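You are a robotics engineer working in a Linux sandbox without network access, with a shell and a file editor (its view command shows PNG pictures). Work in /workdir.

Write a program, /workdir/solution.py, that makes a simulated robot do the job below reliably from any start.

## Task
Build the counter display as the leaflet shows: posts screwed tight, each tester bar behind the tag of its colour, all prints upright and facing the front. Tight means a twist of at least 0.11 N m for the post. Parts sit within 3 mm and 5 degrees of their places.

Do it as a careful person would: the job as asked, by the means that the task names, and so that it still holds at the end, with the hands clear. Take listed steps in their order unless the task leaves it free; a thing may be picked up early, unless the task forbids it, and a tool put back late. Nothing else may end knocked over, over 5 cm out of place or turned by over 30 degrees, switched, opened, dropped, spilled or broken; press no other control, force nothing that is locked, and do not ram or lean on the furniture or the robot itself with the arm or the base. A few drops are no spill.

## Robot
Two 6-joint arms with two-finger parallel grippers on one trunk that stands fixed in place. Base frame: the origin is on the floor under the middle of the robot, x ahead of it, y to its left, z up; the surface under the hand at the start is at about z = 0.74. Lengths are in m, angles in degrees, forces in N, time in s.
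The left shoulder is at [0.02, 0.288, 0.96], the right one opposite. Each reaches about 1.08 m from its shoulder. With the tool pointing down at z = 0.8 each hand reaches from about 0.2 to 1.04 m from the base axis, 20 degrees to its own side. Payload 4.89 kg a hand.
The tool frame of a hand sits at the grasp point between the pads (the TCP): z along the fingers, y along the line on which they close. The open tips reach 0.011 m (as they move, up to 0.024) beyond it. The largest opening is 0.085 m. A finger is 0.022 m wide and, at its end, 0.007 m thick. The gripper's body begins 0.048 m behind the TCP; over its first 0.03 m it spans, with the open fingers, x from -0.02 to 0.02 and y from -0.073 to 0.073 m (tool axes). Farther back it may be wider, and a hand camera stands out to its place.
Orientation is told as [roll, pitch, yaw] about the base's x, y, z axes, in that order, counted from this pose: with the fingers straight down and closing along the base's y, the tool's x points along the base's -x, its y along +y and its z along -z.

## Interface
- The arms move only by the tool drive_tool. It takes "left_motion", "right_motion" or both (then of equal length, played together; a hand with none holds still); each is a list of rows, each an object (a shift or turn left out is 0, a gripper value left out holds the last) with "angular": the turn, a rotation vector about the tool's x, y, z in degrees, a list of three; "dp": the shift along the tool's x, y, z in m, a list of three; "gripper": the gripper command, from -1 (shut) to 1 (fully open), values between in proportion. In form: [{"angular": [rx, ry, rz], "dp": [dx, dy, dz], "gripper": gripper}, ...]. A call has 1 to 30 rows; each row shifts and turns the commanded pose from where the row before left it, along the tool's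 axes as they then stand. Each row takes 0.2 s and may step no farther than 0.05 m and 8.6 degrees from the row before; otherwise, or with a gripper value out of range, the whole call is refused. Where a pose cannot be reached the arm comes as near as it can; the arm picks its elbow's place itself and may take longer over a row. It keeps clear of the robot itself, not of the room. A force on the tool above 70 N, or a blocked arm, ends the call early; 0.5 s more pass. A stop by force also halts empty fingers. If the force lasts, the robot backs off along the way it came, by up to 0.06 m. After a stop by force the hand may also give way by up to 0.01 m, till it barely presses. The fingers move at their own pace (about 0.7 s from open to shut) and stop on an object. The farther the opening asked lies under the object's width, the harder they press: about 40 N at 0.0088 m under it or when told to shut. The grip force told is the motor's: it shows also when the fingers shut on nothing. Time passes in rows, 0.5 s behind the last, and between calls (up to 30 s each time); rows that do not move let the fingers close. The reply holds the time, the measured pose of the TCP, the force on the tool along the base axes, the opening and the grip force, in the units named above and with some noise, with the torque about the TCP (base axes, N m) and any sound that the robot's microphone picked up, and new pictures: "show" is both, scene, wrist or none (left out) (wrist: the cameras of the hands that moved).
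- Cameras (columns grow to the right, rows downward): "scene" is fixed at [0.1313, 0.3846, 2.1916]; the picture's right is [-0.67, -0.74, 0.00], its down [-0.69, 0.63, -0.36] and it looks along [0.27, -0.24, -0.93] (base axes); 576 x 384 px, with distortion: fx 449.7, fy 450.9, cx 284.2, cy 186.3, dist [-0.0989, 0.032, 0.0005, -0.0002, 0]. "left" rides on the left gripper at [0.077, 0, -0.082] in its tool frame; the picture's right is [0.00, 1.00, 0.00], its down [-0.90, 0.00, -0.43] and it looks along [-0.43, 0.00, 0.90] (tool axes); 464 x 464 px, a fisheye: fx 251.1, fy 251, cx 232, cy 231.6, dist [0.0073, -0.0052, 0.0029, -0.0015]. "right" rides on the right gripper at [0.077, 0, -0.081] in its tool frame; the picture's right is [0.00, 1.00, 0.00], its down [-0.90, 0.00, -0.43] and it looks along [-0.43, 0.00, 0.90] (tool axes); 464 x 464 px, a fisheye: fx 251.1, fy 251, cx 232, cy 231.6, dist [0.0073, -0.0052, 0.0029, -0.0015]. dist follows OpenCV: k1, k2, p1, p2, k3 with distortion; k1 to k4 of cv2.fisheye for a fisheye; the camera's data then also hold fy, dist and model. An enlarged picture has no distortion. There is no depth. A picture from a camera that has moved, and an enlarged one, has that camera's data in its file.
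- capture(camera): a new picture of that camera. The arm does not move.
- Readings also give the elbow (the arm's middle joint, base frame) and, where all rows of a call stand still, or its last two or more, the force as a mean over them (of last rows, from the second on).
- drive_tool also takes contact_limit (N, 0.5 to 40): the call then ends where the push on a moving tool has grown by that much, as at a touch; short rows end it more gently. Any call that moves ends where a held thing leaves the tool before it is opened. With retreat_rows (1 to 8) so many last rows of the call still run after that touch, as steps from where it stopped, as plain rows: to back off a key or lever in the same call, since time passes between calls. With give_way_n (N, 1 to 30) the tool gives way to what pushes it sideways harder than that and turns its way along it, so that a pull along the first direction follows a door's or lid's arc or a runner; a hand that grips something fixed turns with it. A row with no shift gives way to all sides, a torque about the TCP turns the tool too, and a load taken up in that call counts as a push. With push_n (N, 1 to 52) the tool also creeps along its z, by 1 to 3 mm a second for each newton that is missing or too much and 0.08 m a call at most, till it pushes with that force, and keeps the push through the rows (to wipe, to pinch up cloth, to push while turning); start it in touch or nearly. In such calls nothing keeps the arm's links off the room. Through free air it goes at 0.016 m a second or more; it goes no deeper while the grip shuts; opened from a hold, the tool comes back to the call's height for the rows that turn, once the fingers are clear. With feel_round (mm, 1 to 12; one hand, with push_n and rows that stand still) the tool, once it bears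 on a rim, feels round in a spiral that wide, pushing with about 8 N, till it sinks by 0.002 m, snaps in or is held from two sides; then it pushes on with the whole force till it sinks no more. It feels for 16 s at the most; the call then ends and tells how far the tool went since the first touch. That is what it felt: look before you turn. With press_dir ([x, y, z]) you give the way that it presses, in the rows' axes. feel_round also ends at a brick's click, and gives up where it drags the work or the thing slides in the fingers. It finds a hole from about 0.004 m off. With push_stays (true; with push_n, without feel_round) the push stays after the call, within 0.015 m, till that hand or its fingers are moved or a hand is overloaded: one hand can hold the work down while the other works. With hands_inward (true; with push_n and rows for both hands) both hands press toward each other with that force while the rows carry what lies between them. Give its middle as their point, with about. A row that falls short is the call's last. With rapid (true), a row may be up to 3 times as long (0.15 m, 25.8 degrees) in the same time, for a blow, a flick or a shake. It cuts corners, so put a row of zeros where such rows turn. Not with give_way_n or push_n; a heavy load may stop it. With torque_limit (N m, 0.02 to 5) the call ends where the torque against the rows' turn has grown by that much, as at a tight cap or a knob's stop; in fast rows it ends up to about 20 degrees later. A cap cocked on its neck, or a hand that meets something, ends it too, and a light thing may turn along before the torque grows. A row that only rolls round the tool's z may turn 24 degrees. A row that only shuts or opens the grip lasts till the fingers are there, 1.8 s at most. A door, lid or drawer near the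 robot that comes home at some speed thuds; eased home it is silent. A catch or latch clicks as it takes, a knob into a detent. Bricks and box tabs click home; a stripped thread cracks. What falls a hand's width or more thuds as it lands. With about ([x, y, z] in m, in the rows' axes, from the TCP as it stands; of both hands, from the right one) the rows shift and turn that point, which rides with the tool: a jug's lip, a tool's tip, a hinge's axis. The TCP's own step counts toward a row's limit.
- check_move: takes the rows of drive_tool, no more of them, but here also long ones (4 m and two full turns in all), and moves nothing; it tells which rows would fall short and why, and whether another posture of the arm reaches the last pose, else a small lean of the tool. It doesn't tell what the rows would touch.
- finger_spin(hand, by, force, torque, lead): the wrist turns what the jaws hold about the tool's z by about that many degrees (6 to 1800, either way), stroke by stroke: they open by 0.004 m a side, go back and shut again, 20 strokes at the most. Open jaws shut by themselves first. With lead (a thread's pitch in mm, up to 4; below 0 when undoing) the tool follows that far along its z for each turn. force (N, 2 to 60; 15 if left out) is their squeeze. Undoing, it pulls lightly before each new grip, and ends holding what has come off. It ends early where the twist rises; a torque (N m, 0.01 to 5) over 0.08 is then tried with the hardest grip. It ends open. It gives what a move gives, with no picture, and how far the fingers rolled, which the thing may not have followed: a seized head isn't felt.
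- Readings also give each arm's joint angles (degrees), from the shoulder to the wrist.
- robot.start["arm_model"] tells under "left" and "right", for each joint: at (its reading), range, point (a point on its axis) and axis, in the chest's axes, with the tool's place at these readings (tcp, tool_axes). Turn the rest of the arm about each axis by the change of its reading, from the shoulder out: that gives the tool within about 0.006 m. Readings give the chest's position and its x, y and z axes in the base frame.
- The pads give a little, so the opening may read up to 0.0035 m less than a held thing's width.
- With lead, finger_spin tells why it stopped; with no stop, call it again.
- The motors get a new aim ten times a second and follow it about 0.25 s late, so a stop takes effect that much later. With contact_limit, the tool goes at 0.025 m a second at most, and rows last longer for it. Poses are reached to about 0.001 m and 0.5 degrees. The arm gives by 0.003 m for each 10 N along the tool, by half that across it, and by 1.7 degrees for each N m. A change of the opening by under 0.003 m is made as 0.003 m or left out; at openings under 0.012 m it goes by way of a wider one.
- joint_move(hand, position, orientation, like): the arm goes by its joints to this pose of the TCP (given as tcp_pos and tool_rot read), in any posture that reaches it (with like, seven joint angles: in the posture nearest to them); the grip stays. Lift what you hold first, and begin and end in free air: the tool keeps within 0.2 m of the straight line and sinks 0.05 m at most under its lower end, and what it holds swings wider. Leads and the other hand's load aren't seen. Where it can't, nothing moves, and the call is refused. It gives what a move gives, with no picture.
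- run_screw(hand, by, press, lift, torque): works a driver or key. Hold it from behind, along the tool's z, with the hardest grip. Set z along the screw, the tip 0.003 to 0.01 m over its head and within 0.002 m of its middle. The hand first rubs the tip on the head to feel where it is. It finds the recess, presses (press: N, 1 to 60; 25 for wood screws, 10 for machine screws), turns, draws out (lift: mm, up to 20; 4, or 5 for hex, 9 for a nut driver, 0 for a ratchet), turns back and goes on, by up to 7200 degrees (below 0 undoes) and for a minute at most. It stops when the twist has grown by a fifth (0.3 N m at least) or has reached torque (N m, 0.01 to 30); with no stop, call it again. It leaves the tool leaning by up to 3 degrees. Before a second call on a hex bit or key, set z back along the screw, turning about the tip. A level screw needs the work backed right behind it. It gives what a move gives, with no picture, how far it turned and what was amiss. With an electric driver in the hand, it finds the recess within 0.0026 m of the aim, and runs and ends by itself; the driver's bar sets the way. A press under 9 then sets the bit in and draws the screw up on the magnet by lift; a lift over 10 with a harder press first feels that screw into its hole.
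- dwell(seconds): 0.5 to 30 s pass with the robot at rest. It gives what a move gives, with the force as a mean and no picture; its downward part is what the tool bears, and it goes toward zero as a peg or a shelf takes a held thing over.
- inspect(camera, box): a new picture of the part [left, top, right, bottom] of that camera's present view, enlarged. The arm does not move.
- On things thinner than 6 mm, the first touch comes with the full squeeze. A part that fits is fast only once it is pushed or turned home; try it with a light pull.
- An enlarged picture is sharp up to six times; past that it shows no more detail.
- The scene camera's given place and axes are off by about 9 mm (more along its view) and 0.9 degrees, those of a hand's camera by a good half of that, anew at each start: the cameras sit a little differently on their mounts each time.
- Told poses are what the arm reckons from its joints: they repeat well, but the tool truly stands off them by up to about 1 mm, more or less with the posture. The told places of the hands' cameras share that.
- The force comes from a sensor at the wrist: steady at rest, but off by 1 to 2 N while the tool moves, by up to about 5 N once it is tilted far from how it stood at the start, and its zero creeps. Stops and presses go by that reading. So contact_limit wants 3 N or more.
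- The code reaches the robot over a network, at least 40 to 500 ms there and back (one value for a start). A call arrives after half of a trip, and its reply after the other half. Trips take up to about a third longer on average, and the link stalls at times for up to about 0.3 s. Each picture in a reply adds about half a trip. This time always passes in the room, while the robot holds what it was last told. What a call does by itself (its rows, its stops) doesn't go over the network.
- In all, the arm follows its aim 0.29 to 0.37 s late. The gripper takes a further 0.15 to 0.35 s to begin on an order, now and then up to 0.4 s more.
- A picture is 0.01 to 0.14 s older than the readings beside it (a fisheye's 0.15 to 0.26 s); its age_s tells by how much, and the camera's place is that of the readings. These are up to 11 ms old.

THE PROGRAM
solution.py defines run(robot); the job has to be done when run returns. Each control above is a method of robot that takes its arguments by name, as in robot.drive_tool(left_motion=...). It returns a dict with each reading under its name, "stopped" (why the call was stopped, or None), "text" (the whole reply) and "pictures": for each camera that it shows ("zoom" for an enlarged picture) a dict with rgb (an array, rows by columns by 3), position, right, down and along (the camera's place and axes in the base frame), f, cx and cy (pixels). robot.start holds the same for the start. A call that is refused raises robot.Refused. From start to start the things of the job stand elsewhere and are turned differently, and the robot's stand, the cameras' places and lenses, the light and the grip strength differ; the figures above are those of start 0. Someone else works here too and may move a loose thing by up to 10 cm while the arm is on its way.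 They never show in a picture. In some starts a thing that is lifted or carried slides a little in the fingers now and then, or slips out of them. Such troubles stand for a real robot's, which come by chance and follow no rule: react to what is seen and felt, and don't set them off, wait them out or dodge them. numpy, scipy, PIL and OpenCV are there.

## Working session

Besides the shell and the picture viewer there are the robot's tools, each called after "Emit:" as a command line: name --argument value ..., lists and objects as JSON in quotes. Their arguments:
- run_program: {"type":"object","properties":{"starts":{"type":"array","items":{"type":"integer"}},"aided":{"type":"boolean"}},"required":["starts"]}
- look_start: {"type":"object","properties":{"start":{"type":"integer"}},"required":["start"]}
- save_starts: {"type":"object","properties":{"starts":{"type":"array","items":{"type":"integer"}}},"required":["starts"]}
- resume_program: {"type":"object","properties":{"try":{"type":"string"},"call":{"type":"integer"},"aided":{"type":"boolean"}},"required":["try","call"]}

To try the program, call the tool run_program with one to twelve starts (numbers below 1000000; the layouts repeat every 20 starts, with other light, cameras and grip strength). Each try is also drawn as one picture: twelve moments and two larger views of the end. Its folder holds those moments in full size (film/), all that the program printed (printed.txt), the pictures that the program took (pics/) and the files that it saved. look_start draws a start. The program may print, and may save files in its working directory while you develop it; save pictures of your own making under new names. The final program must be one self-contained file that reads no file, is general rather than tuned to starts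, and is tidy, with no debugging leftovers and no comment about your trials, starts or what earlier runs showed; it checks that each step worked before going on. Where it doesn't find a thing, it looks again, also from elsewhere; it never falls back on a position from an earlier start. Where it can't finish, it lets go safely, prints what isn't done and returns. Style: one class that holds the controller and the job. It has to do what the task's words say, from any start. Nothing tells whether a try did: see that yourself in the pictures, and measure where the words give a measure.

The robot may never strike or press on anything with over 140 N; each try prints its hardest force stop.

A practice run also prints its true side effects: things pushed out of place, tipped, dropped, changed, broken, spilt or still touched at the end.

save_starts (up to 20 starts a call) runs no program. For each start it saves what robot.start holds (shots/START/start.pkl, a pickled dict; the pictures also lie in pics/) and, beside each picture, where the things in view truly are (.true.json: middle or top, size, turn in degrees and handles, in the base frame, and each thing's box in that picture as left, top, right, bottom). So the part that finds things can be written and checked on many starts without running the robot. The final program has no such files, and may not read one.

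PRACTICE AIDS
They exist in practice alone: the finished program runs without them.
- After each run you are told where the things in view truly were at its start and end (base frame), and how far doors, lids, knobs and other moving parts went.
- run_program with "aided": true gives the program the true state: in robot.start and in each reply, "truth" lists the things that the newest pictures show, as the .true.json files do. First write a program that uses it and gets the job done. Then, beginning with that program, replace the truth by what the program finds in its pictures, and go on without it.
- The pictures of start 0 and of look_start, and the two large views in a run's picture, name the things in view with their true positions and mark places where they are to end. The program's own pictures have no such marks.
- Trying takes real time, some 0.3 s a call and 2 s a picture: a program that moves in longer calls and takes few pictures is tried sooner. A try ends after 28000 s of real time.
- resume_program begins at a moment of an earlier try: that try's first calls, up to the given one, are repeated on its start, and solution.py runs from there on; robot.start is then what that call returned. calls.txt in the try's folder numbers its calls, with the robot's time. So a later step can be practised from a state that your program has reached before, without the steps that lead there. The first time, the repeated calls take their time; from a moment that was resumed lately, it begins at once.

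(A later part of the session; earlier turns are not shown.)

```bash
cd /workdir; cat src/b_motion.py src/c_vision.py
```

```text
class DisplayBuilder:
    """Looks, plans and drives both arms to build the display. A failed step raises RuntimeError."""

    def __init__(self, robot):
        self.robot = robot
        self.state = robot.start
        self.random = np.random.default_rng(0)
        self.shapes = {kind: make_shape(**spec) for kind, spec in SHAPES.items()}
        self.grasps = {kind: make_grasps(self.shapes[kind], ways) for kind, ways in GRASPS.items()}
        self.aim = {hand: self.tool(hand) for hand in SIDE}
        self.mount = {hand: np.eye(4) for hand in SIDE}
        self.held = {hand: None for hand in SIDE}
        self.table = 0.74
        self.base = self.thing("base")
        self.things = [self.base] + [self.thing(kind, colour) for kind, colour, _, _ in LEAFLET]
        for part, (_, _, carrier, place) in zip(self.things[1:], LEAFLET):
            part.carrier, part.seat = self.things[carrier], frame(np.multiply(place, MM))
        self.room = [boxes_of([(-1, 0.15, -1, 1, 0, 2)], 1)]
        self.unseen = []
        self.wall = 0.6
        self.wood, self.first_view = {}, {}
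        for hand in SIDE:
            self.view_of(hand, robot.start["pictures"][hand])

    def thing(self, kind, colour=None):
        return Record(kind=kind, colour=colour, name=f"{colour} {kind}" if colour else kind,
                      shape=self.shapes[kind], pose=None, hold=None, grasp=None, carrier=None, seat=None,
                      placed=False, lost=False, tried=[])

    # ------------------------------------------------------------------ driving

    def tool(self, hand):
        turn = Rotation.from_euler("xyz", self.state[hand + "_tool_rot"], degrees=True).as_rotvec()
        return frame(self.state[hand + "_tcp_pos"], turn) @ DOWN

    def width(self, hand):
        return self.state[hand + "_grip_width"]

    def drive(self, hand, *poses, step=0.04, **limits):
        """Moves the tool straight through these poses; tells whether it got there."""
        stations = [self.aim[hand]]
        for pose in poses:
            shift, turn = map(np.linalg.norm, difference(stations[-1], pose))
            count = int(max(shift / step, turn / (7 * DEG))) + 1
            stations.extend(between(stations[-1], pose, np.arange(1, count + 1) / count))
        steps = inverse(np.array(stations[:-1])) @ np.array(stations[1:])
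        turns = Rotation.from_matrix(steps[:, :3, :3]).as_rotvec(degrees=True)
        rows = [{"dp": s[:3, 3].tolist(), "angular": t.tolist()} for s, t in zip(steps, turns)]
        rows += [] if limits else [{"dp": [0, 0, 0]}] * 2
        for first in range(0, len(rows), 30):
            self.state = self.robot.drive_tool(**{hand + "_motion": rows[first:first + 30]}, **limits)
            if self.state["stopped"]:
                break
        shift, turn = map(np.linalg.norm, difference(self.tool(hand), poses[-1]))
        arrived = not self.state["stopped"] and shift < 0.005 and turn < 2 * DEG
        if not arrived and not (limits and "changed by as much" in (self.state["stopped"] or "")): self.log("  !stop", hand, self.state["stopped"], round(shift, 4), round(turn / DEG, 1))  #DEV
        self.aim[hand] = between(poses[-1], self.tool(hand), 0.3 if arrived else 1)
        self.check_hold(hand)
        return arrived

    def grip(self, hand, width):
        command = float(np.clip(width / 0.0425 - 1, -1, 1))
        self.state = self.robot.drive_tool(**{hand + "_motion": [{"gripper": command}]})

    def check_hold(self, hand):
        """Keeps track of the part in this hand, and raises if it has left the fingers."""
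        part = self.held[hand]
        if part:
            if self.width(hand) < part.grasp.width - 0.004 or self.state[hand + "_finger_force"] < 5:
                self.held[hand] = None
                part.pose, part.lost = self.tool(hand) @ part.hold, True
                raise RuntimeError(f"the {part.name} has left the fingers")
            part.pose = self.tool(hand) @ part.hold

    # ------------------------------------------------------------------ planning

    def arm(self, hand, tools):
        """For tool poses: which the arm reaches, its last joint's angle, and its three wrist housings."""
        side, hub, along = SIDE[hand], HUB[hand], tools[:, :3, 2]
        wrist = tools[:, :3, 3] - 0.242 * along
        offset = wrist - hub
        span = np.hypot(offset[:, 0], offset[:, 1])
        heading = np.arctan2(offset[:, 1], offset[:, 0]) + side * np.arcsin(0.1333 / np.maximum(span, 0.14))
        lateral = np.stack([-np.sin(heading), np.cos(heading), 0 * heading], 1)
        link = np.cross(along, lateral)
        middle = wrist - 0.1 * unit(link)
        outer = middle + side * 0.1333 * lateral
        roll = np.arctan2((link * tools[:, :3, 1]).sum(1), -(link * tools[:, :3, 0]).sum(1))
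        reach = np.linalg.norm(outer - hub, axis=1)
        good = ((reach > 0.25) & (reach < 0.805) & (span > 0.25) & (np.abs(roll) < 165 * DEG)
                & (np.linalg.norm(link, axis=1) > 0.45) & (unit(link)[:, 2] > -0.6) & (along[:, 2] < 0.1)
                & (outer[:, 1] + 0.062 < self.wall))
        return good, roll, np.stack([wrist, middle, outer], 1)

    def placed_boxes(self, things):
        return [(t.pose @ t.shape.boxes[0], t.shape.boxes[1]) for t in things if t.pose is not None and not t.lost]

    def obstacles(self, *ignored):
        """Boxes of the room and of all things that are neither in a hand nor named here."""
        skipped = [id(t) for t in (*ignored, *self.held.values())]
        table = boxes_of([(0, 2, -2, 2, 0, self.table)], 1)
        return joined([table] + self.room + self.unseen + self.placed_boxes([t for t in self.things if id(t) not in skipped]))

    def clearance(self, hand, tools, width, obstacles, load=None):
        """Least gap of the hand, its wrist and its load to the obstacles; -1 where out of reach."""
        good, _, housings = self.arm(hand, tools)
        poses, half = joined([gripper_boxes(width)] + ([load] if load else []))
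        gaps = np.full(len(tools), -1.0)
        gaps[good] = np.minimum(box_gaps(tools[good, None] @ poses, half, *obstacles).min(1),
                                box_gaps(frame(housings[good]), np.full(3, 0.045), *obstacles).min(1))
        return gaps

    def other_arm(self, hand):
        """Boxes of the other hand and of its wrist."""
        other = self.tool(OTHER[hand])
        poses, half = gripper_boxes(self.width(OTHER[hand]))
        return [(other @ poses, half), (frame(self.arm(OTHER[hand], other[None])[2][0]), np.full((3, 3), 0.06))]

    def surroundings(self, hand):
        """All obstacles to this hand, the other arm and what that holds included."""
        part = None if self.held[hand] else self.held[OTHER[hand]]
        return joined([self.obstacles()] + self.other_arm(hand) + self.placed_boxes([part] if part else []))

    def route(self, hand, start, goal, width, obstacles, load=None):
        """Waypoints that rise, cross well clear of the obstacles and come down on the goal, or None."""
        obstacles = joined([obstacles, boxes_of([(0, 2, -2, 2, 0, self.table + 0.02)], 1)])

        def raised(pose, margin):
            poses = frame(np.arange(0, max(0.01, 1.22 - pose[2, 3]), 0.03)[:, None] * Z) @ pose
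            gaps = self.clearance(hand, poses, width, obstacles, load)
            free = np.logical_and.accumulate(gaps[1:] > min(gaps[0], 0) - MM)
            return poses[np.append(True, free) & (gaps > margin)]

        def crossing(a, b, bulge):
            rolls = self.arm(hand, np.array([a, b]))[1]
            a, b = np.array([a, b]) @ frame(turn=-rolls[:, None] * Z)
            shift, turn = map(np.linalg.norm, difference(a, b))
            count = (shift + np.linalg.norm(bulge)) / 0.02 + (turn + np.ptp(rolls)) / (5 * DEG)
            shares = np.linspace(0, 1, int(count) + 2)[:, None]
            poses = between(a, b, shares[:, 0]) @ frame(turn=(rolls[0] + shares * (rolls[1] - rolls[0])) * Z)
            return frame(np.sin(np.pi * shares) * bulge) @ poses

        def length(way):
            a, b, bulge = way
            return a[2, 3] + b[2, 3] + np.linalg.norm(a[:3, 3] - b[:3, 3]) + 1.5 * np.linalg.norm(bulge)

        bulges = [up * Z - near * X for up in (0, 0.06, 0.12) for near in (0, 0.1, 0.2)]
        for margin in (0.025, 0.015, 0.006):
            for way in sorted(itertools.product(raised(start, margin), raised(goal, margin), bulges), key=length)[:300]:
                poses = crossing(*way)
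                if all(self.clearance(hand, some, width, obstacles, load).min() > margin for some in (poses[::5], poses)):
                    return [poses[0], *poses[:-1:5], poses[-1], poses[-1], goal]
        return None

    def load(self, part, hold):
        return hold @ part.shape.boxes[0], part.shape.boxes[1]

    def travel(self, hand, goal):
        """Takes the hand, with what it holds, to this pose round all known obstacles."""
        part = self.held[hand]
        way = self.route(hand, self.tool(hand), goal, self.width(hand), self.surroundings(hand),
                         part and self.load(part, part.hold))
        if way is None:
            raise RuntimeError(f"no free way for the {hand} hand")
        if not self.drive(hand, *way):
            raise RuntimeError(f"the {hand} hand was stopped on its way")

    def park(self, hand):
        if np.linalg.norm(self.tool(hand)[:3, 3] - PARKING[hand]) > 0.02:
            self.travel(hand, frame(PARKING[hand]) @ DOWN)

    # ------------------------------------------------------------------ seeing

    def view_of(self, hand, picture):
        """A picture with its camera, its colours and the distances to its edges by direction."""
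        rgb = picture["rgb"].astype(np.float32)
        view = Record(hand=hand, tool=self.tool(hand), width=self.width(hand), rgb=cv2.GaussianBlur(rgb, (0, 0), 0.7),
                      told=from_axes(*(picture[key] for key in ("right", "down", "along", "position"))),
                      focal=np.array([picture["f"], picture.get("fy", picture["f"])]),
                      centre=np.array([picture["cx"], picture["cy"]]), limit=np.array(rgb.shape[1::-1]) - 1,
                      lens=[*picture["dist"][3::-1], 1] if picture.get("model") == "fisheye" else None)
        view.raw = picture  #DEV
        first = self.first_view.setdefault(hand, view)
        view.tool = view.told @ inverse(first.told) @ first.tool
        view.camera = self.camera(view, self.mount[hand])
        across = (np.stack(np.meshgrid(*[np.arange(1.5, n, 4) for n in view.limit]), -1) - view.centre) / view.focal
        radius = np.linalg.norm(across, axis=2, keepdims=True)
        view.rays = unit(np.dstack([across, radius / np.tan(radius) if view.lens else np.ones_like(radius)]))

        tone = np.log(view.rgb + 25)
        slopes = np.stack([cv2.Sobel(tone, cv2.CV_32F, *order) / 8 for order in ((1, 0), (0, 1))])
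        channel = (slopes ** 2).sum(0).argmax(2)
        dx, dy = np.take_along_axis(slopes, channel[None, ..., None], 3)[..., 0]
        view.faint = max(0.012, 2.2 * np.median(np.hypot(dx, dy)))
        edges = cv2.Canny(*(np.int16(d / view.faint * 100) for d in (dx, dy)), 100, 160, L2gradient=True) > 0
        direction = np.arctan2(dy, dx)
        view.edge_distance = np.stack([
            cv2.distanceTransform(np.uint8(~edges | (np.abs(np.sin(direction - k * np.pi / 8)) > 0.35)), cv2.DIST_L2, 3)
            for k in range(8)])

        red, green, blue = np.log(cv2.GaussianBlur(rgb, (0, 0), 1.2) + 4).transpose(2, 0, 1)
        hues = np.dstack([red - green, blue - green, green])
        if hand not in self.wood:
            below = hues[1::4, 1::4][(view.rays @ view.camera[:3, :3].T)[..., 2] < -0.6]
            bright = below[below[:, 2] > np.median(below[:, 2])]
            warmth = bright[:, 0] - bright[:, 1]
            self.wood[hand] = np.median(bright[warmth > np.percentile(warmth, 65)], axis=0)
        view.hues, view.likeness = hues - self.wood[hand], {}
        return view

    def camera(self, view, mount):
        return view.tool @ mount @ inverse(view.tool) @ view.told

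    def photograph(self, hand, points=None):
        """A picture from where the hand is, enlarged on these points if they are given."""
        if points is not None:
            first = self.first_view[hand]
            pixels = project(first, points, self.tool(hand) @ inverse(first.tool) @ self.camera(first, self.mount[hand]))[0]
            low, high = np.clip([pixels.min(0) - 12, pixels.max(0) + 12], 0, first.limit)
            side = max((high - low).max(), 90)
            if side < 260:
                corner = np.clip((low + high - side) / 2, 0, first.limit - side)
                box = [int(v) for v in (*corner, *(corner + side))]
                return self.view_of(hand, self.robot.inspect(camera=hand, box=box)["pictures"]["zoom"])
        return self.view_of(hand, self.robot.capture(camera=hand)["pictures"][hand])

    def viewpoints(self, hand, points, distance, count):
        """Pictures of these points from several directions within the hand's reach."""
        self.park(OTHER[hand])
        target = (points.min(0) + points.max(0)) / 2
        leans = [(0, 0, 0)] + [lean * DEG * np.array([np.cos(a), np.sin(a), 0])
                               for lean in (15, 28, 40) for a in np.arange(8) * np.pi / 4]
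        poses = (frame(turn=leans)[:, None] @ frame(turn=np.arange(12)[:, None] * 30 * DEG * Z) @ DOWN).reshape(-1, 4, 4)
        poses[:, :3, 3] = target - poses[:, :3, :3] @ (LENS + distance * unit(Z - 0.15 * X))
        poses = poses[(self.clearance(hand, poses, self.width(hand), self.surroundings(hand)) > 0.025)
                      & (np.abs(self.arm(hand, poses)[1]) < 115 * DEG)]

        def turns(pose):
            return Rotation.from_matrix(poses[:, :3, :3] @ pose[:3, :3].T).magnitude()

        views = []
        while len(views) < count and len(poses):
            cost = (2 * np.linalg.norm(poses[:, :3, 3] - self.tool(hand)[:3, 3], axis=1)
                    + 0.4 * turns(self.tool(hand)) + (3 if views else 8) * (1 + poses[:, 2, 2]))
            if views:
                cost -= np.min([(0.2 + 0.3 * count) * np.minimum(turns(view.tool), 1.3)
                                + 4 * np.minimum(np.linalg.norm(poses[:, :3, 2] - view.tool[:3, 2], axis=1), 0.45)
                                for view in views], axis=0)
            pose, poses = poses[cost.argmin()], np.delete(poses, cost.argmin(), 0)
            self.travel(hand, pose)
            views.append(self.photograph(hand, points))
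        return views
```

```bash
cd /workdir; cat src/d_fit.py src/e_find.py
```

```text
    # ------------------------------------------------------------------ fitting shapes to pictures

    def likeness(self, view, colour):
        """How much each pixel looks like this colour, from 0 to 1."""
        if colour not in view.likeness:
            near, far, slack, dark, light = COLOURS[colour]
            offset, run = view.hues[..., :2] - near, np.subtract(far, near)
            share = np.clip(offset @ run / (run @ run), 0, 1)
            miss = ((offset - share[..., None] * run) ** 2).sum(2) / slack ** 2
            tone = view.hues[..., 2]
            view.likeness[colour] = np.exp(-0.5 * (miss + ((tone - np.clip(tone, dark, light)) / 0.2) ** 2))
        return view.likeness[colour]

    def sights(self, views, *ignored):
        """The views, each with a coarse map of how far it sees before the gripper or another thing."""
        known = self.placed_boxes([t for t in self.things if not any(t is i for i in ignored)])
        result = []
        for view in views:
            poses, half = gripper_boxes(view.width)
            eye, rays = view.camera[:3, 3], view.rays @ view.camera[:3, :3].T
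            depth = np.full(rays.shape[:2], 9, np.float32)
            for pose, size in zip(*joined(known + [(view.tool @ poses[:-1], half[:-1])])):
                away, reach = np.linalg.norm(pose[:3, 3] - eye), np.linalg.norm(size)
                near = rays @ (pose[:3, 3] - eye) > (np.sqrt(away ** 2 - reach ** 2) if away > reach else -1)
                depth[near] = np.minimum(depth[near], ray_box(eye, rays[near], pose, size))
            result.append((view, cv2.erode(depth, np.ones((2, 2)), anchor=(0, 0))))
        return result

    def sample(self, sight, points):
        """Pixels of points, their rows and columns, their distances, and which are in free view."""
        view, depth = sight
        pixels, distance = project(view, points)
        column, row = np.moveaxis(np.clip(pixels + 0.5, 0, view.limit).astype(int), -1, 0)
        inside = ((pixels > 3) & (pixels < view.limit - 3)).all(-1)
        return pixels, (row, column), distance, inside & (depth[row // 4, column // 4] > distance - 0.003)

    def unhidden(self, shape, pose, eye):
        """Which of a shape's edge samples the shape's other pieces don't hide."""
        points = outline(shape, pose, eye)[0]
        free = np.ones(len(points), bool)
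        for index, (box, half) in enumerate(zip(*shape.boxes)):
            hidden = ray_box(points, unit(eye - points), pose @ box, half - 0.3 * MM) < np.inf
            free &= ~hidden | (shape.owner == index)
        return free

    def colour_fit(self, part, poses, sights, chosen=slice(None)):
        """For each pose, how well the part's faces show their colours."""
        shape, match, seen = part.shape, 0, 0
        spots = carry(poses, shape.spot[chosen])
        facing = shape.facing[chosen] @ np.swapaxes(poses[:, :3, :3], 1, 2)
        for sight in sights:
            view = sight[0]
            _, at, distance, free = self.sample(sight, spots)
            weight = free * np.maximum(((view.camera[:3, 3] - spots) * facing).sum(-1) / distance, 0)
            for colour in set(shape.colour[chosen]):
                image = self.likeness(view, part.colour if colour == "own" else colour)
                match = match + (weight * (shape.colour[chosen] == colour) * image[at]).sum(1)
            seen = seen + weight.sum(1)
        return match / (seen + 0.01 * len(spots[0]))

    def rate(self, part, poses, sights, blur, count=None, like=None):
        """For each pose, from 0 to 1, how well the pictures show the part there, give or take the blur."""
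        shape, edge, seen, halo, rims = part.shape, 0, 0, 0, 1e-6
        for sight in sights:
            view, eye = sight[0], sight[0].camera[:3, 3]
            points, along, out, shows, rim = outline(shape, poses, eye, count)
            pixels, at, distance, free = self.sample(sight, points)
            if like is not None:
                free &= self.unhidden(shape, like, eye)[:count]
            run = project(view, points + MM * along)[0] - pixels
            direction = np.round(np.arctan2(run[..., 0], -run[..., 1]) * 8 / np.pi).astype(int) % 8
            scale = view.focal[0] / distance
            weight = (shows & free) * np.minimum(np.linalg.norm(run, axis=-1) / (MM * scale), 1) * np.where(rim, 1, 0.5)
            miss = view.edge_distance[(direction, *at)] / np.maximum(blur * scale, 1.2)
            edge, seen = edge + (weight * np.exp(-0.5 * miss ** 2)).sum(1), seen + weight.sum(1)
            beside = self.sample(sight, points + (0.003 + blur) * out)[1]
            weight = weight * (rim & (shape.owner[:count] >= 0))
            halo = halo + (weight * (1 - self.likeness(view, part.colour or shape.colour[0])[beside])).sum(1)
            rims = rims + weight.sum(1)
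        edge = edge / (seen + 0.025 * len(sights) * points.shape[1])
        colour = self.colour_fit(part, poses, sights, slice(count))
        self.terms = edge, colour, halo / rims, seen / points.shape[1] / len(sights)  #DEV
        return edge * (0.3 + 0.7 * np.sqrt(colour)) * (0.7 + 0.3 * halo / rims)

    def varied(self, pose, pivot, changes):
        """The pose, shifted and turned by rows of six numbers along and about the pivot's axes."""
        return pivot @ frame(changes[..., :3], changes[..., 3:]) @ inverse(pivot) @ pose

    def climb(self, part, pose, sights, pivot, spread, rounds=5):
        """The best pose round the given one, by random samples that draw ever closer together."""
        best, spread = np.zeros((1, 6)), np.array(spread, float)
        blur = max(spread[:3].max(), spread[3:].max() * part.shape.size / 3) / 2
        for _ in range(rounds):
            tried = best[self.random.integers(len(best), size=250)] + self.random.normal(size=(250, 6)) * spread
            tried = np.vstack([best, tried])
            scores = self.rate(part, self.varied(pose, pivot, tried), sights, min(blur, 0.005), 140,
                               self.varied(pose, pivot, best[0]))
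            best = tried[np.argsort(-scores)[:8]]
            spread, blur = spread * 0.55, blur * 0.6
        return self.varied(pose, pivot, best[0])

    def edge_matches(self, shape, pose, sight, reach):
        """Points of the shape, the picture's edges within so many pixels of them, and the edges' normals."""
        view, eye = sight[0], sight[0].camera[:3, 3]
        points, along, _, shows, _ = outline(shape, pose, eye)
        pixels, _, distance, free = self.sample(sight, points)
        run = project(view, points + MM * along)[0] - pixels
        keep = (shows & free & self.unhidden(shape, pose, eye)
                & (np.linalg.norm(run, axis=1) > 0.3 * MM * view.focal[0] / distance))
        points, pixels, run = points[keep], pixels[keep], unit(run[keep])
        normal = run[:, ::-1] * (1, -1)
        if not keep.any():
            return np.zeros((0, 3)), pixels, normal
        steps = np.arange(-reach - 1, reach + 1.1, 0.5)
        profile = np.mean([cv2.remap(view.rgb, np.float32((pixels + k * run)[:, None] + steps[:, None] * normal[:, None]),
                                     None, cv2.INTER_CUBIC) for k in (-1.5, 0, 1.5)], axis=0)
        slope = np.linalg.norm(profile[:, 2:] - profile[:, :-2], axis=2)
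        before, here, after = slope[:, :-2], slope[:, 1:-1], slope[:, 2:]
        peaks = (here >= before) & (here > after) & (here > view.faint * (profile.mean((1, 2))[:, None] + 25))
        best = np.arange(len(points)), (np.sqrt(here) * peaks * np.exp(-(steps[2:-2] / reach) ** 2)).argmax(1)
        offset = steps[2:-2][best[1]] + 0.25 * (before - after)[best] / np.minimum(before - 2 * here + after, -1e-6)[best]
        found = peaks[best]
        return carry(inverse(pose), points[found]), (pixels + offset[:, None] * normal)[found], normal[found]

    def solve(self, misses, start):
        """Robust least squares of misses in pixels, each unknown being expected at 0 give or take 1."""
        x = np.array(start, float)
        for _ in range(4):
            miss = misses(x)
            slopes = np.stack([(misses(x + step) - miss) / 0.01 for step in 0.01 * np.eye(len(x))], 1)
            weighted = slopes.T / (1 + (miss / 0.6) ** 2)
            x -= np.linalg.solve(weighted @ slopes + np.eye(len(x)), weighted @ miss + x)
        return x

    def polish(self, part, pose, sights, pivot, spread, reaches=(3, 2, 2)):
        """The pose, expected within the spread of the given one, that puts the edges on the pictures' own."""
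        x = np.zeros(6)
        for reach in reaches:
            matches = [self.edge_matches(part.shape, self.varied(pose, pivot, x * spread), s, reach) for s in sights]

            def misses(x):
                moved = self.varied(pose, pivot, x * spread)
                return np.concatenate([((project(view, carry(moved, points))[0] - pixels) * normals).sum(1)
                                       for (view, _), (points, pixels, normals) in zip(sights, matches)])
            x = self.solve(misses, x)
        return self.varied(pose, pivot, x * spread)

    def score(self, part, pose, sights):
        return self.rate(part, pose[None], sights, 0.5 * MM, like=pose)[0]

    def middle(self, part, pose=None):
        return carry(part.pose if pose is None else pose, part.shape.middle[None])[0]

    def refine(self, part, pose, sights, pivot, near, far):
        """The pose and its score: near the given one, unless one farther off fits clearly better."""
        fits = [self.polish(part, start, sights, pivot, near) for start in (pose, self.climb(part, pose, sights, pivot, far))]
        scores = [self.score(part, fit, sights) for fit in fits]
        choice = int(scores[1] > scores[0] + 0.03 + 0.013 * np.linalg.norm(difference(*fits)[1]) / DEG)
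        return fits[choice], scores[choice]

    def settle(self, part, pose, sights, shift, turn, lift=1.0, lean=0.2):
        """Refines the pose of a part at rest, known to so many millimetres and degrees; gives its score too."""
        pivot = frame(carry(pose, part.shape.middle[None] * (1, 1, 0))[0])
        far = np.array([shift * MM, shift * MM, lift * MM, lean * DEG, lean * DEG, turn * DEG])
        return self.refine(part, pose, sights, pivot, np.minimum(far, np.repeat([0.002, 1.5 * DEG], 3)), far)

    def guesses(self, part, sights, area, rest):
        """Poses on a grid over the area, turned every way, where the pictures show the part's colour."""
        shape = part.shape
        pitch = 0.003 if shape.size < 0.1 else 0.005
        grid = np.stack(np.meshgrid(np.arange(*area[:2], pitch), np.arange(*area[2:], pitch), [0]), -1).reshape(-1, 3)
        rest = frame(-self.middle(part, rest) * (1, 1, 0)) @ rest
        spots = carry(rest, shape.spot)
        radius = np.linalg.norm(spots[:, :2], axis=1)
        core = spots[radius < radius.min() + 0.012][:10]
        alike, seen = 0, 0.5
        for sight in sights:
            _, at, distance, free = self.sample(sight, grid[:, None] + core)
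            image = np.max([self.likeness(sight[0], part.colour or colour) for colour in set(shape.colour)], axis=0)
            span = int(shape.size * sight[0].focal[0] / np.median(distance)) + 1
            image = cv2.dilate(image, np.ones((5, 5))) * (1 - 0.7 * cv2.blur(image, (span, span)))
            alike, seen = alike + (image[at] * free).sum(1), seen + free.sum(1)
        places = grid[np.argsort(-alike / seen)[:min(3000, (alike / seen > 0.2).sum() + 1)]]
        turns = 1 if radius.max() < 0.012 else int(shape.size * 180) + 12
        return (frame(places)[:, None] @ frame(turn=np.arange(turns)[:, None] / turns * 2 * np.pi * Z) @ rest).reshape(-1, 4, 4)

    def search(self, part, sights, area, rests):
        """The best pose and its score for a part lying free in an area (x and y range) in one of the rest poses."""
        known = self.placed_boxes([t for t in self.things if t is not part])
        poses = np.concatenate([self.guesses(part, sights, area, rest) for rest in rests])

        def vacant(poses, slack):
            if not known:
                return poses
            return poses[box_gaps(poses[:, None] @ part.shape.boxes[0], part.shape.boxes[1], *joined(known)).min(1) > -slack]

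        def best(poses, count, measure):
            values = [measure(poses[i:i + 4000]) for i in range(0, len(poses), 4000)]
            return poses[np.argsort(-np.concatenate([[], *values]))[:count]]

        poses = best(poses, 60000 if part.shape.size < 0.1 else 25000, lambda some: self.colour_fit(part, some, sights, slice(14)))
        poses = best(poses, 6000, lambda some: self.rate(part, some, sights, 0.004, 30))
        poses = vacant(best(poses, 3000, lambda some: self.rate(part, some, sights, 0.003, 90)), 0.006)
        lean, found = 2.5 * (part.kind in ("header", "shelf")), []
        while len(poses) and len(found) < 10:
            spread = [0.003, 0.003, 0.003, lean * DEG, lean * DEG, 0.008 / part.shape.size]
            pose = self.climb(part, poses[0], sights, frame(self.middle(part, poses[0])), spread, 3)
            found.append((pose, self.rate(part, pose[None], sights, 1.5 * MM, like=pose)[0]))
            poses = poses[self.apart(part, poses, poses[0]) > 0.012]
        result = None, 0
        for pose, _ in sorted(found, key=lambda entry: -entry[1])[:3]:
            for axis in (0 * Z, Z, Y):
                flipped = self.varied(pose, pose @ frame(part.shape.middle), np.array([0, 0, 0, *np.pi * axis]))
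                if any(flipped[2, :3] @ rest[2, :3] > 0.9 for rest in rests):
                    fit = self.settle(part, flipped, sights, 1.5, 1, 1.5, max(lean, 0.1))
                    sunk = carry(fit[0], part.shape.corners)[:, 2].min() < self.table - 0.007
                    if fit[1] > result[1] and len(vacant(fit[0][None], 0.003)) and (part is self.base or not sunk):
                        result = fit
        return result

    def apart(self, part, poses, pose):
        """The farthest that a corner of the part moves between each of the poses and the one."""
        corners = part.shape.corners * ((0, 0, 1) if part.kind == "post" else 1)
        return np.linalg.norm(carry(poses, corners) - carry(pose, corners), axis=-1).max(-1)

    def calibrate(self, hand, count):
        """Finds how the hand's camera really sits on its mount, from several views of the base."""
        base = self.base
        views = self.viewpoints(hand, carry(base.pose, base.shape.corners), 0.35, count)
        self.keep("calibrate", views)  #DEV
        sights, matches = self.sights(views, base), []
        for sight in sights:
            pose, score = self.settle(base, base.pose, [sight], 7, 1, lift=6, lean=0.5)
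            if score > 0.35:
                matches.append((sight[0], *self.edge_matches(base.shape, pose, sight, 2)))
        if len(matches) < 3:
            return False

        def unknowns(x):
            return (self.varied(self.mount[hand], frame(LENS), x[:6] * np.repeat([0.005, 0.6 * DEG], 3)),
                    self.varied(base.pose, frame(base.pose[:3, 3]), x[6:] * [0.02, 0.02, 0.005, 0, 0, 3 * DEG]))

        def misses(x):
            mount, pose = unknowns(x)
            return np.concatenate([((project(view, carry(pose, points), self.camera(view, mount))[0] - pixels) * normals).sum(1)
                                   for view, points, pixels, normals in matches])
        x = np.zeros(12)
        for _ in range(4):
            x = self.solve(misses, x)
        self.log("  calibrated", hand, x.round(2), np.median(np.abs(misses(x))).round(3), unknowns(x)[1][:3, 3].round(4))  #DEV
        if np.median(np.abs(misses(x))) > 0.3:
            return False
        self.mount[hand], base.pose = unknowns(x)
        self.table = base.pose[2, 3]
        return True

    # ------------------------------------------------------------------ finding things

    def rests(self, part, lying):
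        """The part's poses at rest a little above the table: upright and, if asked for, lying."""
        poses = frame(turn=np.array([0 * Z] + LYING[part.kind] * lying) * DEG)
        level = self.table + (0 if part is self.base else 0.006)
        poses[:, 2, 3] = level - carry(poses, part.shape.corners)[..., 2].min(1)
        return poses

    def look_over(self, area, count):
        """Pictures of a stretch of the table (x and y range), taken by the nearer free hand."""
        points = np.array(list(itertools.product(area[:2], area[2:], [self.table + 0.02])))
        nearer = "left" if points[:, 1].mean() > 0 else "right"
        hand = OTHER[nearer] if self.held[nearer] else nearer
        self.grip(hand, 0.085)
        views = self.viewpoints(hand, points, 0.2 + 0.4 * np.ptp(points, axis=0).max(), count)
        self.keep("over", views, area=area)  #DEV
        return views

    def pick_out(self, part, views, area, lying):
        """Finds the part in these pictures of an area; tells whether it is there."""
        if not views:
            return False
        pose, score = self.search(part, self.sights(views, part), area, self.rests(part, lying))
        self.log("  search %s %.2f" % (part.name, score), self.brief(part, pose))  #DEV
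        if score > FOUND:
            if part.kind in ("tag", "bar") and pose[0, 0] < 0:
                pose = pose @ frame(turn=np.pi * Z)
            self.put(part, pose)
            part.lost = False
        return score > FOUND

    def put(self, part, pose):
        """Notes a part's pose; what has been placed on it goes along."""
        for other in self.things:
            if other.placed and other.carrier is part:
                self.put(other, pose @ inverse(part.pose) @ other.pose)
        part.pose = pose

    def find_base(self):
        """Finds the base, and by it how both cameras sit and where the room ends."""
        base, area = self.base, np.array([0.3, 1.0, -0.4, 0.5])
        self.unseen = [boxes_of([(0, 2, -2, 2, 0, self.table + 0.22)], 1)]
        views = list(self.first_view.values())
        for shift in (0, 0.1, -0.1, 0.2, None):
            pose, score = max((self.search(base, self.sights([view], base), area, self.rests(base, False))
                               for view in views), key=lambda fit: fit[1], default=(None, 0))
            self.log("  base %.2f" % score, self.brief(base, pose))  #DEV
            if score > 0.55:
                break
            if shift is None:
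                raise RuntimeError("the base is nowhere to be seen")
            views = self.look_over(np.array([0.4, 0.9, shift - 0.2, shift + 0.3]), 1)
        base.pose, origin = pose, frame(pose[:3, 3])
        self.wall = origin[1, 3] + KEEP_OUT[0][2] * MM
        keep_out, unseen = boxes_of(KEEP_OUT), boxes_of([(-400, 400, -600, 600, 0, 110), (-400, 400, -600, -300, 0, 220)])
        self.room.append((origin @ keep_out[0], keep_out[1]))
        self.unseen = [(origin @ unseen[0], unseen[1])]
        for hand in SIDE:
            for attempt in range(4):
                if self.calibrate(hand, 4 + attempt):
                    break
                self.locate(base)
            else:
                raise RuntimeError(f"the {hand} camera doesn't show the base clearly")

    def sweep(self, parts, first):
        """Looks for these parts zone by zone: at first each only where it is likely, else everywhere."""
        for zone, kinds in ZONES:
            missing = [p for p in parts if (p.pose is None or p.lost) and (p.kind in kinds or not first)]
            if missing:
                area = np.multiply(zone, MM) + np.repeat(self.base.pose[:2, 3], 2)
                views = self.look_over(area, 3 if first else 4)
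                for part in sorted(missing, key=lambda p: -p.shape.size):
                    if not self.pick_out(part, views, area, False):
                        self.pick_out(part, views, area, True)

    def survey(self):
        """Finds all the parts."""
        for first in (True, False):
            self.sweep(self.things[1:], first)
        self.unseen = []

    def locate(self, part):
        """Finds a part again that isn't where it was, first nearby and then all over the table."""
        part.lost, unseen = True, self.unseen
        centre = np.repeat(self.middle(part)[:2], 2)
        top = self.table + np.ptp(part.shape.corners[:, 2]) + 0.01
        self.unseen = unseen + [boxes_of([(*(centre + [-0.15, 0.15, -0.15, 0.15]), 0, top)], 1)]
        try:
            for reach in (0.12, 0.2):
                area = centre + np.array([-1, 1, -1, 1]) * reach
                views = self.look_over(area + np.array([-1, 1, -1, 1]) * part.shape.size / 6, 3)
                if self.pick_out(part, views, area, True):
                    return
            if part is not self.base:
                self.sweep([part], False)
        finally:
            self.unseen = unseen
        if part.lost:
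            raise RuntimeError(f"the {part.name} is nowhere to be seen")

    def close_views(self, hand, points):
        """A wide picture and one enlarged on those of the points that lie nearest to the tool's axis."""
        tool = self.tool(hand)
        local = np.clip(carry(inverse(tool), points), (-0.06, -0.045, 0), (0.055, 0.045, 1))
        return [self.photograph(hand), self.photograph(hand, carry(tool, local))]

    def follow(self, part, views):
        """Updates the pose of a part at rest from close pictures; tells whether they show it."""
        loose = part.kind in ("header", "shelf") and not part.placed
        pose, score = self.settle(part, part.pose, self.sights(views, part), 3, 1.5, 1.3, 1 if loose else 0.2)
        self.log("  follow %s %.2f" % (part.name, score), self.change(part, part.pose, pose))  #DEV
        if score > SEEN:
            self.put(part, pose)
        return score > SEEN

    def follow_hold(self, hand, part, views):
        """Updates how the part sits between the pads; tells whether the pictures show it there."""
        tool = views[-1].tool
        near = np.array([1.5 * MM, 0.4 * MM, 1.5 * MM, 0.4 * DEG, 1.5 * DEG, 0.4 * DEG])
        for far in (2, 6):
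            pose, score = self.refine(part, tool @ part.hold, self.sights(views, part), tool @ frame(0.015 * Z),
                                      near, near * (far, 1, far, 1, 1.5 * far, 1))
            self.log("  hold %s %.2f" % (part.name, score), self.change(part, part.pose, pose))  #DEV
            if score > SEEN:
                part.pose, part.hold = pose, inverse(tool) @ pose
                return True
        return False
```

```bash
cd /workdir; cat src/f_grasp.py src/g_job.py
```

```text
    # ------------------------------------------------------------------ choosing grasps

    def place(self, part):
        """Where the part goes when it is put in; a post stands on its thread until it is screwed down."""
        return part.carrier.pose @ frame(THREAD * Z * (part.kind == "post")) @ part.seat

    def hover(self, part):
        return frame((FITS[part.kind][0] + 18) * MM * Z) @ self.place(part)

    def alternatives(self, part, picking):
        """Turns of the part that make no difference to a grasp, or that the closing jaws make up for."""
        if part.kind == "post":
            return frame(turn=np.arange(0, 360, 30)[:, None] * DEG * Z), np.zeros(12)
        leans = np.array([0, 4, -4, 8, -8] if picking and part.kind == "shelf" else [0])
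        middle = frame(part.shape.middle)
        return middle @ frame(turn=leans[:, None] * DEG * Y) @ inverse(middle), np.abs(leans) * 0.2

    def released(self, grasp):
        return max(grasp.width + 0.005, 0.0125)

    def options(self, hand, part, grasps, picking):
        """For each grasp, its cost where the part is picked up or put in, and the part's best turn for it."""
        pose = part.pose if picking else self.place(part)
        turns, extra = self.alternatives(part, picking)
        floor = carry(pose, part.shape.corners)[:, 2].min()
        obstacles = joined([self.obstacles(part), boxes_of([(0, 2, -2, 2, 0, floor)], 1)])
        tools = pose @ turns[:, None] @ np.array([grasp.tool for grasp in grasps])
        widths = np.array([grasp.width + 0.008 if picking else self.released(grasp) for grasp in grasps])
        costs = np.full(tools.shape[:2], np.inf)
        for width in set(widths):
            some = tools[:, widths == width].reshape(-1, 4, 4)
            path = [some, some @ frame(-0.03 * Z), some @ frame(-STANDOFF * Z), frame(0.04 * Z) @ some]
            gaps = np.min([self.clearance(hand, poses, width, obstacles) for poses in path], axis=0)
            _, roll, housings = self.arm(hand, some)
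            cost = (4 * (1 + some[:, 2, 2]) + 120 * np.maximum(0.003 - gaps, 0) + np.maximum(np.abs(roll) - 1.4, 0)
                    + 6 * np.maximum(np.linalg.norm(housings[:, 2] - HUB[hand], axis=1) - 0.74, 0)
                    + 10 * np.maximum(-SIDE[hand] * some[:, 1, 3] - 0.22, 0))
            costs[:, widths == width] = np.where(gaps > 0.3 * MM, cost, np.inf).reshape(len(turns), -1)
        costs += extra[:, None]
        return costs.min(0), turns[costs.argmin(0)]

    def plan_pick(self, part):
        """The hand, the grasp and the part's turn with which it is best taken to its place."""
        grasps, obstacles = self.grasps[part.kind], self.obstacles(part)
        picks = {hand: self.options(hand, part, grasps, True) for hand in SIDE}
        puts = {hand: self.options(hand, part, grasps, False) for hand in SIDE}
        choices = [(grasp.cost + picks[hand][0][i] + min(puts[hand][0][i], 9) + 0.3 * part.tried.count((hand, i)), hand, i)
                   for hand in SIDE for i, grasp in enumerate(grasps) if picks[hand][0][i] < np.inf]
        for cost, hand, i in sorted(choices)[:60]:
            grasp, turn = grasps[i], picks[hand][1][i]
            tool = part.pose @ turn @ grasp.tool
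            if puts[hand][0][i] < np.inf:
                onward = self.hover(part) @ puts[hand][1][i]
            else:
                onward = self.plan_handover(hand, part, grasp, puts[OTHER[hand]][0])[0]
            if (onward is not None
                    and self.route(hand, self.tool(hand), tool @ frame(-STANDOFF * Z), grasp.width + 0.02, self.obstacles())
                    and self.route(hand, frame(0.03 * Z) @ tool, onward @ grasp.tool, grasp.width, obstacles,
                                   self.load(part, inverse(grasp.tool)))):
                self.log("  plan", part.name, hand, "cost %.1f" % cost, "width", grasp.width, "along", grasp.tool[:3, 2].round(2), (grasp.tool[:3, 3] / MM).round())  #DEV
                part.tried.append((hand, i))
                return hand, grasp, turn
        raise RuntimeError(f"no hand can take the {part.name} to its place")

    def plan_handover(self, giver, part, grasp, puts):
        """The part's pose in the air and the other hand's grasp, given that hand's costs at the place."""
        taker, grasps = OTHER[giver], self.grasps[part.kind]
        poses, half = gripper_boxes(grasp.width + 0.008)
        giving = joined([(tool @ poses, half) for tool in (grasp.tool, grasp.tool @ frame(-0.03 * Z))])
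        spots = frame([(x, -0.03, self.table + z) for x in (0.45, 0.55) for z in (0.3, 0.38)])
        turns = frame(turn=Rotation.random(700, random_state=1).as_rotvec()) @ frame(-part.shape.middle)
        airs = (spots[:, None] @ turns).reshape(-1, 4, 4)
        costs, obstacles = puts + [other.cost for other in grasps], self.obstacles(part)
        for i in np.argsort(costs)[:np.isfinite(costs).sum()]:
            other = grasps[i]
            poses, half = gripper_boxes(other.width + 0.016)
            backed = other.tool @ frame(-np.array([0, 0.03, STANDOFF])[:, None] * Z)
            if other.tool[:3, 2] @ grasp.tool[:3, 2] > 0.4 or box_gaps(backed[:, None] @ poses, half, *giving).min() < 0.002:
                continue
            tools = {giver: airs @ grasp.tool, taker: airs @ other.tool}
            worth = 0
            for hand, tool in tools.items():
                good, roll, housings = self.arm(hand, tool)
                good &= self.arm(hand, tool @ frame(-STANDOFF * Z))[0]
                aside = (SIDE[hand] * (housings[..., 1] + 0.03)).min(1)
                worth = worth + np.where(good & (aside > 0.03), 5 * aside - tool[:, 2, 2] - 0.3 * np.abs(roll), -np.inf)
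            best = np.argsort(-worth)[:min(40, np.isfinite(worth).sum())]
            gaps = np.minimum(self.clearance(giver, tools[giver][best], grasp.width, obstacles, self.load(part, inverse(grasp.tool))),
                              self.clearance(taker, tools[taker][best], 0.085, obstacles))
            if (gaps > 0.025).any():
                return airs[best[gaps > 0.025][0]], other
        return None, None

    # ------------------------------------------------------------------ taking and giving

    def stand_off(self, hand, part, grasp, tool):
        """Opens the jaws as far as there is room round the grasp and brings the hand in line with it."""
        obstacles = joined([self.obstacles(part)] + self.other_arm(hand))
        widths = np.minimum(grasp.width + np.array([0.02, 0.014, 0.008]), 0.085)
        gaps = [min(self.clearance(hand, tool[None], width, obstacles)[0], 0.004) for width in widths]
        self.grip(hand, widths[np.argmax(np.array(gaps) > max(gaps) - MM)])
        self.travel(hand, tool @ frame(-STANDOFF * Z))

    def back_off(self, hand, distance=STANDOFF):
        self.drive(hand, self.aim[hand] @ frame(-distance * Z), step=0.015)

    def advance(self, hand, part, tool):
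        """Brings the open jaws round the part, or backs off and raises if they meet something."""
        self.drive(hand, tool @ frame(-0.04 * Z), tool, step=0.005, contact_limit=6)
        short = np.linalg.norm(difference(self.tool(hand), tool)[0])
        if short > 0.003:
            self.drive(hand, tool @ frame(-STANDOFF * Z), step=0.015)
            raise RuntimeError(f"the {hand} hand met something on its way to the {part.name}")

    def shut_on(self, hand, part, grasp, pose):
        """Shuts the jaws on the part at this pose, or backs off and raises if they don't hold it."""
        opening = self.width(hand)
        self.grip(hand, 0)
        self.log("  shut", hand, self.width(hand), self.state[hand + "_finger_force"], self.state[hand + "_force"])  #DEV
        if abs(self.width(hand) - grasp.width) > 0.0035 or self.state[hand + "_finger_force"] < 5:
            self.grip(hand, opening)
            self.back_off(hand)
            raise RuntimeError(f"the jaws didn't close on the {part.name}")
        self.held[hand], part.grasp, part.hold = part, grasp, inverse(self.tool(hand)) @ pose

    def let_go(self, hand, width):
        self.held[hand] = None
        self.grip(hand, width)
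        self.back_off(hand)

    def approach(self, part, plan):
        """Brings open jaws round a part at rest, after a last look at it; gives the hand, grasp and turn."""
        for _ in range(5):
            if part.lost:
                self.locate(part)
            hand, grasp, turn = plan(part)
            self.park(OTHER[hand])
            self.stand_off(hand, part, grasp, part.pose @ turn @ grasp.tool)
            expected, views = part.pose, self.close_views(hand, carry(part.pose, part.shape.corners))
            self.keep("approach", views, part=part.name)  #DEV
            part.lost = not self.follow(part, views)
            if not part.lost and self.apart(part, part.pose, expected) < 0.008:
                self.advance(hand, part, part.pose @ turn @ grasp.tool)
                return hand, grasp, turn
        raise RuntimeError(f"the {part.name} isn't seen clearly from near by")

    def pick(self, part):
        """Takes the part and lifts it out of its stand."""
        hand, grasp, turn = self.approach(part, self.plan_pick)
        self.shut_on(hand, part, grasp, part.pose @ turn)
        self.drive(hand, frame(0.03 * Z) @ self.aim[hand], step=0.005, contact_limit=25)

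    def hand_over(self, giver, part):
        """Passes the part to the other hand, in a grasp with which that can put it in."""
        taker = OTHER[giver]
        self.park(taker)
        self.follow_hold(giver, part, self.close_views(giver, carry(part.pose, part.shape.corners)))
        given = Record(tool=inverse(part.hold), width=part.grasp.width)
        pose, grasp = self.plan_handover(giver, part, given, self.options(taker, part, self.grasps[part.kind], False)[0])
        if pose is None:
            self.set_down(giver)
            raise RuntimeError(f"the {part.name} can't be passed to the {taker} hand")
        self.travel(giver, pose @ given.tool)
        self.follow_hold(giver, part, self.close_views(giver, carry(part.pose, part.shape.corners)))
        self.stand_off(taker, part, grasp, part.pose @ grasp.tool)
        self.keep("handover", self.close_views(taker, carry(part.pose, part.shape.corners)), part=part.name)  #DEV
        self.advance(taker, part, part.pose @ grasp.tool)
        self.shut_on(taker, part, grasp, part.pose)
        self.let_go(giver, min(given.width + 0.008, 0.085))
        self.park(giver)

    def set_down(self, hand):
        """Lays what the hand holds on a free spot of the table and lets go."""
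        part, base = self.held[hand], self.base.pose[:3, 3]
        spots = [base + (x, y, 0) for x in np.arange(-0.2, 0.3, 0.04) for y in np.arange(-0.5, 0.5, 0.04)]
        tools = []
        for rest, yaw in itertools.product(self.rests(part, True), np.arange(4) * np.pi / 2):
            pose = frame(turn=yaw * Z) @ frame(-self.middle(part, rest) * (1, 1, 0)) @ rest
            tools.extend(frame(np.array(spots) * (1, 1, 0) + 0.03 * Z) @ pose @ inverse(part.hold))
        tools = np.array(tools)
        gaps = self.clearance(hand, tools, self.width(hand) + 0.02, self.surroundings(hand), self.load(part, part.hold))
        cost = np.linalg.norm(tools[:, :3, 3] - self.tool(hand)[:3, 3], axis=1) + tools[:, 2, 2] - 50 * gaps
        self.travel(hand, tools[cost.argmin()])
        self.drive(hand, frame(-0.04 * Z) @ self.aim[hand], step=0.003, contact_limit=5)
        self.let_go(hand, min(self.width(hand) + 0.012, 0.085))

    # ------------------------------------------------------------------ putting parts in

    def line_up(self, hand, part, turn):
        """Holds the part over its place and measures both; gives the tool's pose for the part put in."""
        for attempt in range(6):
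            tool = self.hover(part) @ turn @ inverse(part.hold)
            if self.apart(part, part.pose, tool @ part.hold) > 0.015:
                self.travel(hand, tool)
            else:
                self.drive(hand, tool, step=0.01)
            views = self.close_views(hand, carry(np.array([part.pose, self.place(part)]), part.shape.corners).reshape(-1, 3))
            self.keep("hover", views, part=part.name, hand=hand)  #DEV
            in_hand = self.follow_hold(hand, part, views)
            if not self.follow(part.carrier, views):
                self.locate(self.base)
                self.park(OTHER[hand])
            elif self.apart(part, part.pose, self.hover(part) @ turn) < 0.004 and (in_hand or attempt):
                return self.place(part) @ turn @ inverse(part.hold)
        raise RuntimeError(f"the {part.name} can't be lined up with its place")

    def lower_in(self, hand, part, goal, pecks):
        """Lowers the part gently, trying the likeliest spots in turn; tells whether it went in."""
        depth, *play = np.multiply(FITS[part.kind], MM)
        axes, grid = part.carrier.pose[:3, :2], np.stack(np.meshgrid(*[np.linspace(-6, 6, 61)] * 2), -1) * MM
        belief = (1 + ((grid / (0.4 * MM + 0.7 * np.array(play))) ** 2).sum(2)) ** -2.0
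        rim = depth + 0.002
        for _ in range(pecks):
            chance = cv2.GaussianBlur(belief, (0, 0), play[0] / (0.3 * MM), sigmaY=play[1] / (0.3 * MM))
            offset = grid.reshape(-1, 2)[chance.argmax()]
            aim = frame(axes @ offset) @ goal
            self.drive(hand, frame((rim + 0.0015) * Z) @ aim, step=0.005)
            self.drive(hand, frame(-0.003 * Z) @ aim, step=0.002, contact_limit=4.5)
            miss = difference(goal, self.tool(hand))[0]
            self.log("  peck", (offset / MM).round(1), (miss / MM).round(1), self.state[hand + "_force"])  #DEV
            if 0.0025 < miss[2] < depth - 0.002:
                self.drive(hand, frame(-(miss[2] + 0.004) * Z) @ self.aim[hand], step=0.002, contact_limit=10)
                miss = difference(goal, self.tool(hand))[0]
                self.log("  push", (miss / MM).round(1), self.state[hand + "_force"])  #DEV
            if miss[2] < 0.4 * depth:
                return True
            rim = max(miss[2], depth - 0.001)
            belief *= 1 - 0.85 * np.exp(-(((grid - miss @ axes) / play) ** 4).sum(2))
            if miss[2] < depth - 0.002:
                self.drive(hand, frame((rim - miss[2]) * Z) @ self.aim[hand], step=0.005)
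        self.drive(hand, frame(0.015 * Z) @ self.aim[hand], step=0.005)
        return False

    def put_in(self, hand, part, turn):
        """Puts the held part into its seat and lets go."""
        self.park(OTHER[hand])
        for pecks in (4, 8, 16):
            if self.lower_in(hand, part, self.line_up(hand, part, turn), pecks):
                self.let_go(hand, self.released(part.grasp))
                return
        raise RuntimeError(f"the {part.name} doesn't go into its seat")

    def check_seated(self, hand, part, raised):
        """Raises unless the pictures show the part, let go of, at its place or so far above it."""
        seat = frame(raised * Z) @ part.seat
        part.pose, part.placed = part.carrier.pose @ seat, True
        views = self.close_views(hand, carry(part.pose, part.shape.corners))
        for doubt in (1, 3):
            self.keep("seated", views, part=part.name)  #DEV
            self.follow(part.carrier, views)
            pose, score = self.settle(part, part.pose, self.sights(views, part), doubt, doubt, 1.5 * doubt, 1.5 * doubt)
            self.log("  seated %s %.2f" % (part.name, score), self.change(part, part.pose, pose))  #DEV
            shift = self.middle(part, pose) - self.middle(part)
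            if score > SEEN and np.abs(shift).max() < 0.0028 and pose[2, 2] > np.cos(3.5 * DEG):
                return
            if doubt == 1:
                self.grip(hand, 0.085)
                views = self.viewpoints(hand, carry(part.pose, part.shape.corners), 0.2 + 0.4 * part.shape.size, 3)
        part.pose, part.placed, part.lost = pose, False, score < SEEN
        raise RuntimeError(f"the {part.name} doesn't sit in its place")

    def plan_spin(self, post):
        """The hand and turn that take the post straight from above."""
        upright = [g for g in self.grasps["post"] if g.tool[2, 2] < -0.999][:1]
        options = {hand: self.options(hand, post, upright, True) for hand in SIDE}
        hand = min(SIDE, key=lambda hand: options[hand][0][0] - 2 * SIDE[hand] * post.pose[1, 3])
        if options[hand][0][0] == np.inf:
            raise RuntimeError("no hand reaches the post from above")
        return hand, upright[0], options[hand][1][0]

    def screw_down(self, post):
        """Turns a post that stands on its stud until it is tight, and checks that it has come down."""
        hand = self.approach(post, self.plan_spin)[0]
        for _ in range(5):
            self.state = self.robot.finger_spin(hand=hand, by=1800, lead=1.25, torque=TWIST)
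            self.log("  spin", self.state.get("fingers rolled"), self.state["stopped"], self.tool(hand)[:3, 3].round(4))  #DEV
            tight = "rose to the torque" in (self.state["stopped"] or "")
            if tight:
                break
        self.aim[hand] = self.tool(hand)
        self.let_go(hand, 0.045)
        self.check_seated(hand, post, 0)
        if not tight:
            raise RuntimeError("the post doesn't get tight")

    # ------------------------------------------------------------------ the job

    def attempt(self, part):
        """Takes one part on from wherever it is until it sits in its place."""
        if not part.placed:
            if not any(part is held for held in self.held.values()):
                self.pick(part)
            hand = "left" if self.held["left"] is part else "right"
            for _ in SIDE:
                costs, turns = self.options(hand, part, [part.grasp], False)
                if costs[0] < np.inf:
                    break
                self.hand_over(hand, part)
                hand = OTHER[hand]
            self.put_in(hand, part, turns[0])
            self.check_seated(hand, part, THREAD * (part.kind == "post"))
        if part.kind == "post":
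            self.screw_down(part)

    def choose(self, part):
        """Gives this place the one of its like parts that lies nearest to it."""
        alike = [p for p in self.things if p.name == part.name and not p.placed and p.pose is not None]
        if not alike:
            raise RuntimeError(f"no {part.name} is to be seen")
        other = min(alike, key=lambda p: np.linalg.norm(self.middle(p) - self.place(part)[:3, 3]) + p.lost)
        part.pose, part.lost, other.pose, other.lost = other.pose, other.lost, part.pose, part.lost

    def install(self, part):
        """Puts one part in its place, trying again after each mishap; raises if it can't be done."""
        self.choose(part)
        for remaining in range(7, -1, -1):
            try:
                return self.attempt(part)
            except (RuntimeError, self.robot.Refused) as trouble:
                self.log("  TROUBLE", trouble)  #DEV
                self.troubles = getattr(self, "troubles", 0) + 1 + 2 * ("nowhere" in str(trouble))  #DEV
                if self.troubles > 4: raise  #DEV
                if not remaining:
                    raise

    def leave(self):
        """Lets go of everything safely and takes both hands out of the way."""
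        for hand in SIDE:
            try:
                if self.held[hand]:
                    self.set_down(hand)
                self.park(hand)
            except (RuntimeError, self.robot.Refused) as trouble:
                print(f"The {hand} hand stays where it is: {trouble}.")

    def build(self):
        done = 0
        self.keep("start", self.first_view.values())  #DEV
        try:
            self.find_base()
            self.survey()
            for part in self.things[1:]:
                self.log("==", part.name)  #DEV
                self.install(part)
                done += 1
        except (RuntimeError, self.robot.Refused) as trouble:
            print(f"Stopped: {trouble}. Not done:", ", ".join(part.name for part in self.things[1 + done:]))
        self.leave()
        self.finish()  #DEV
```

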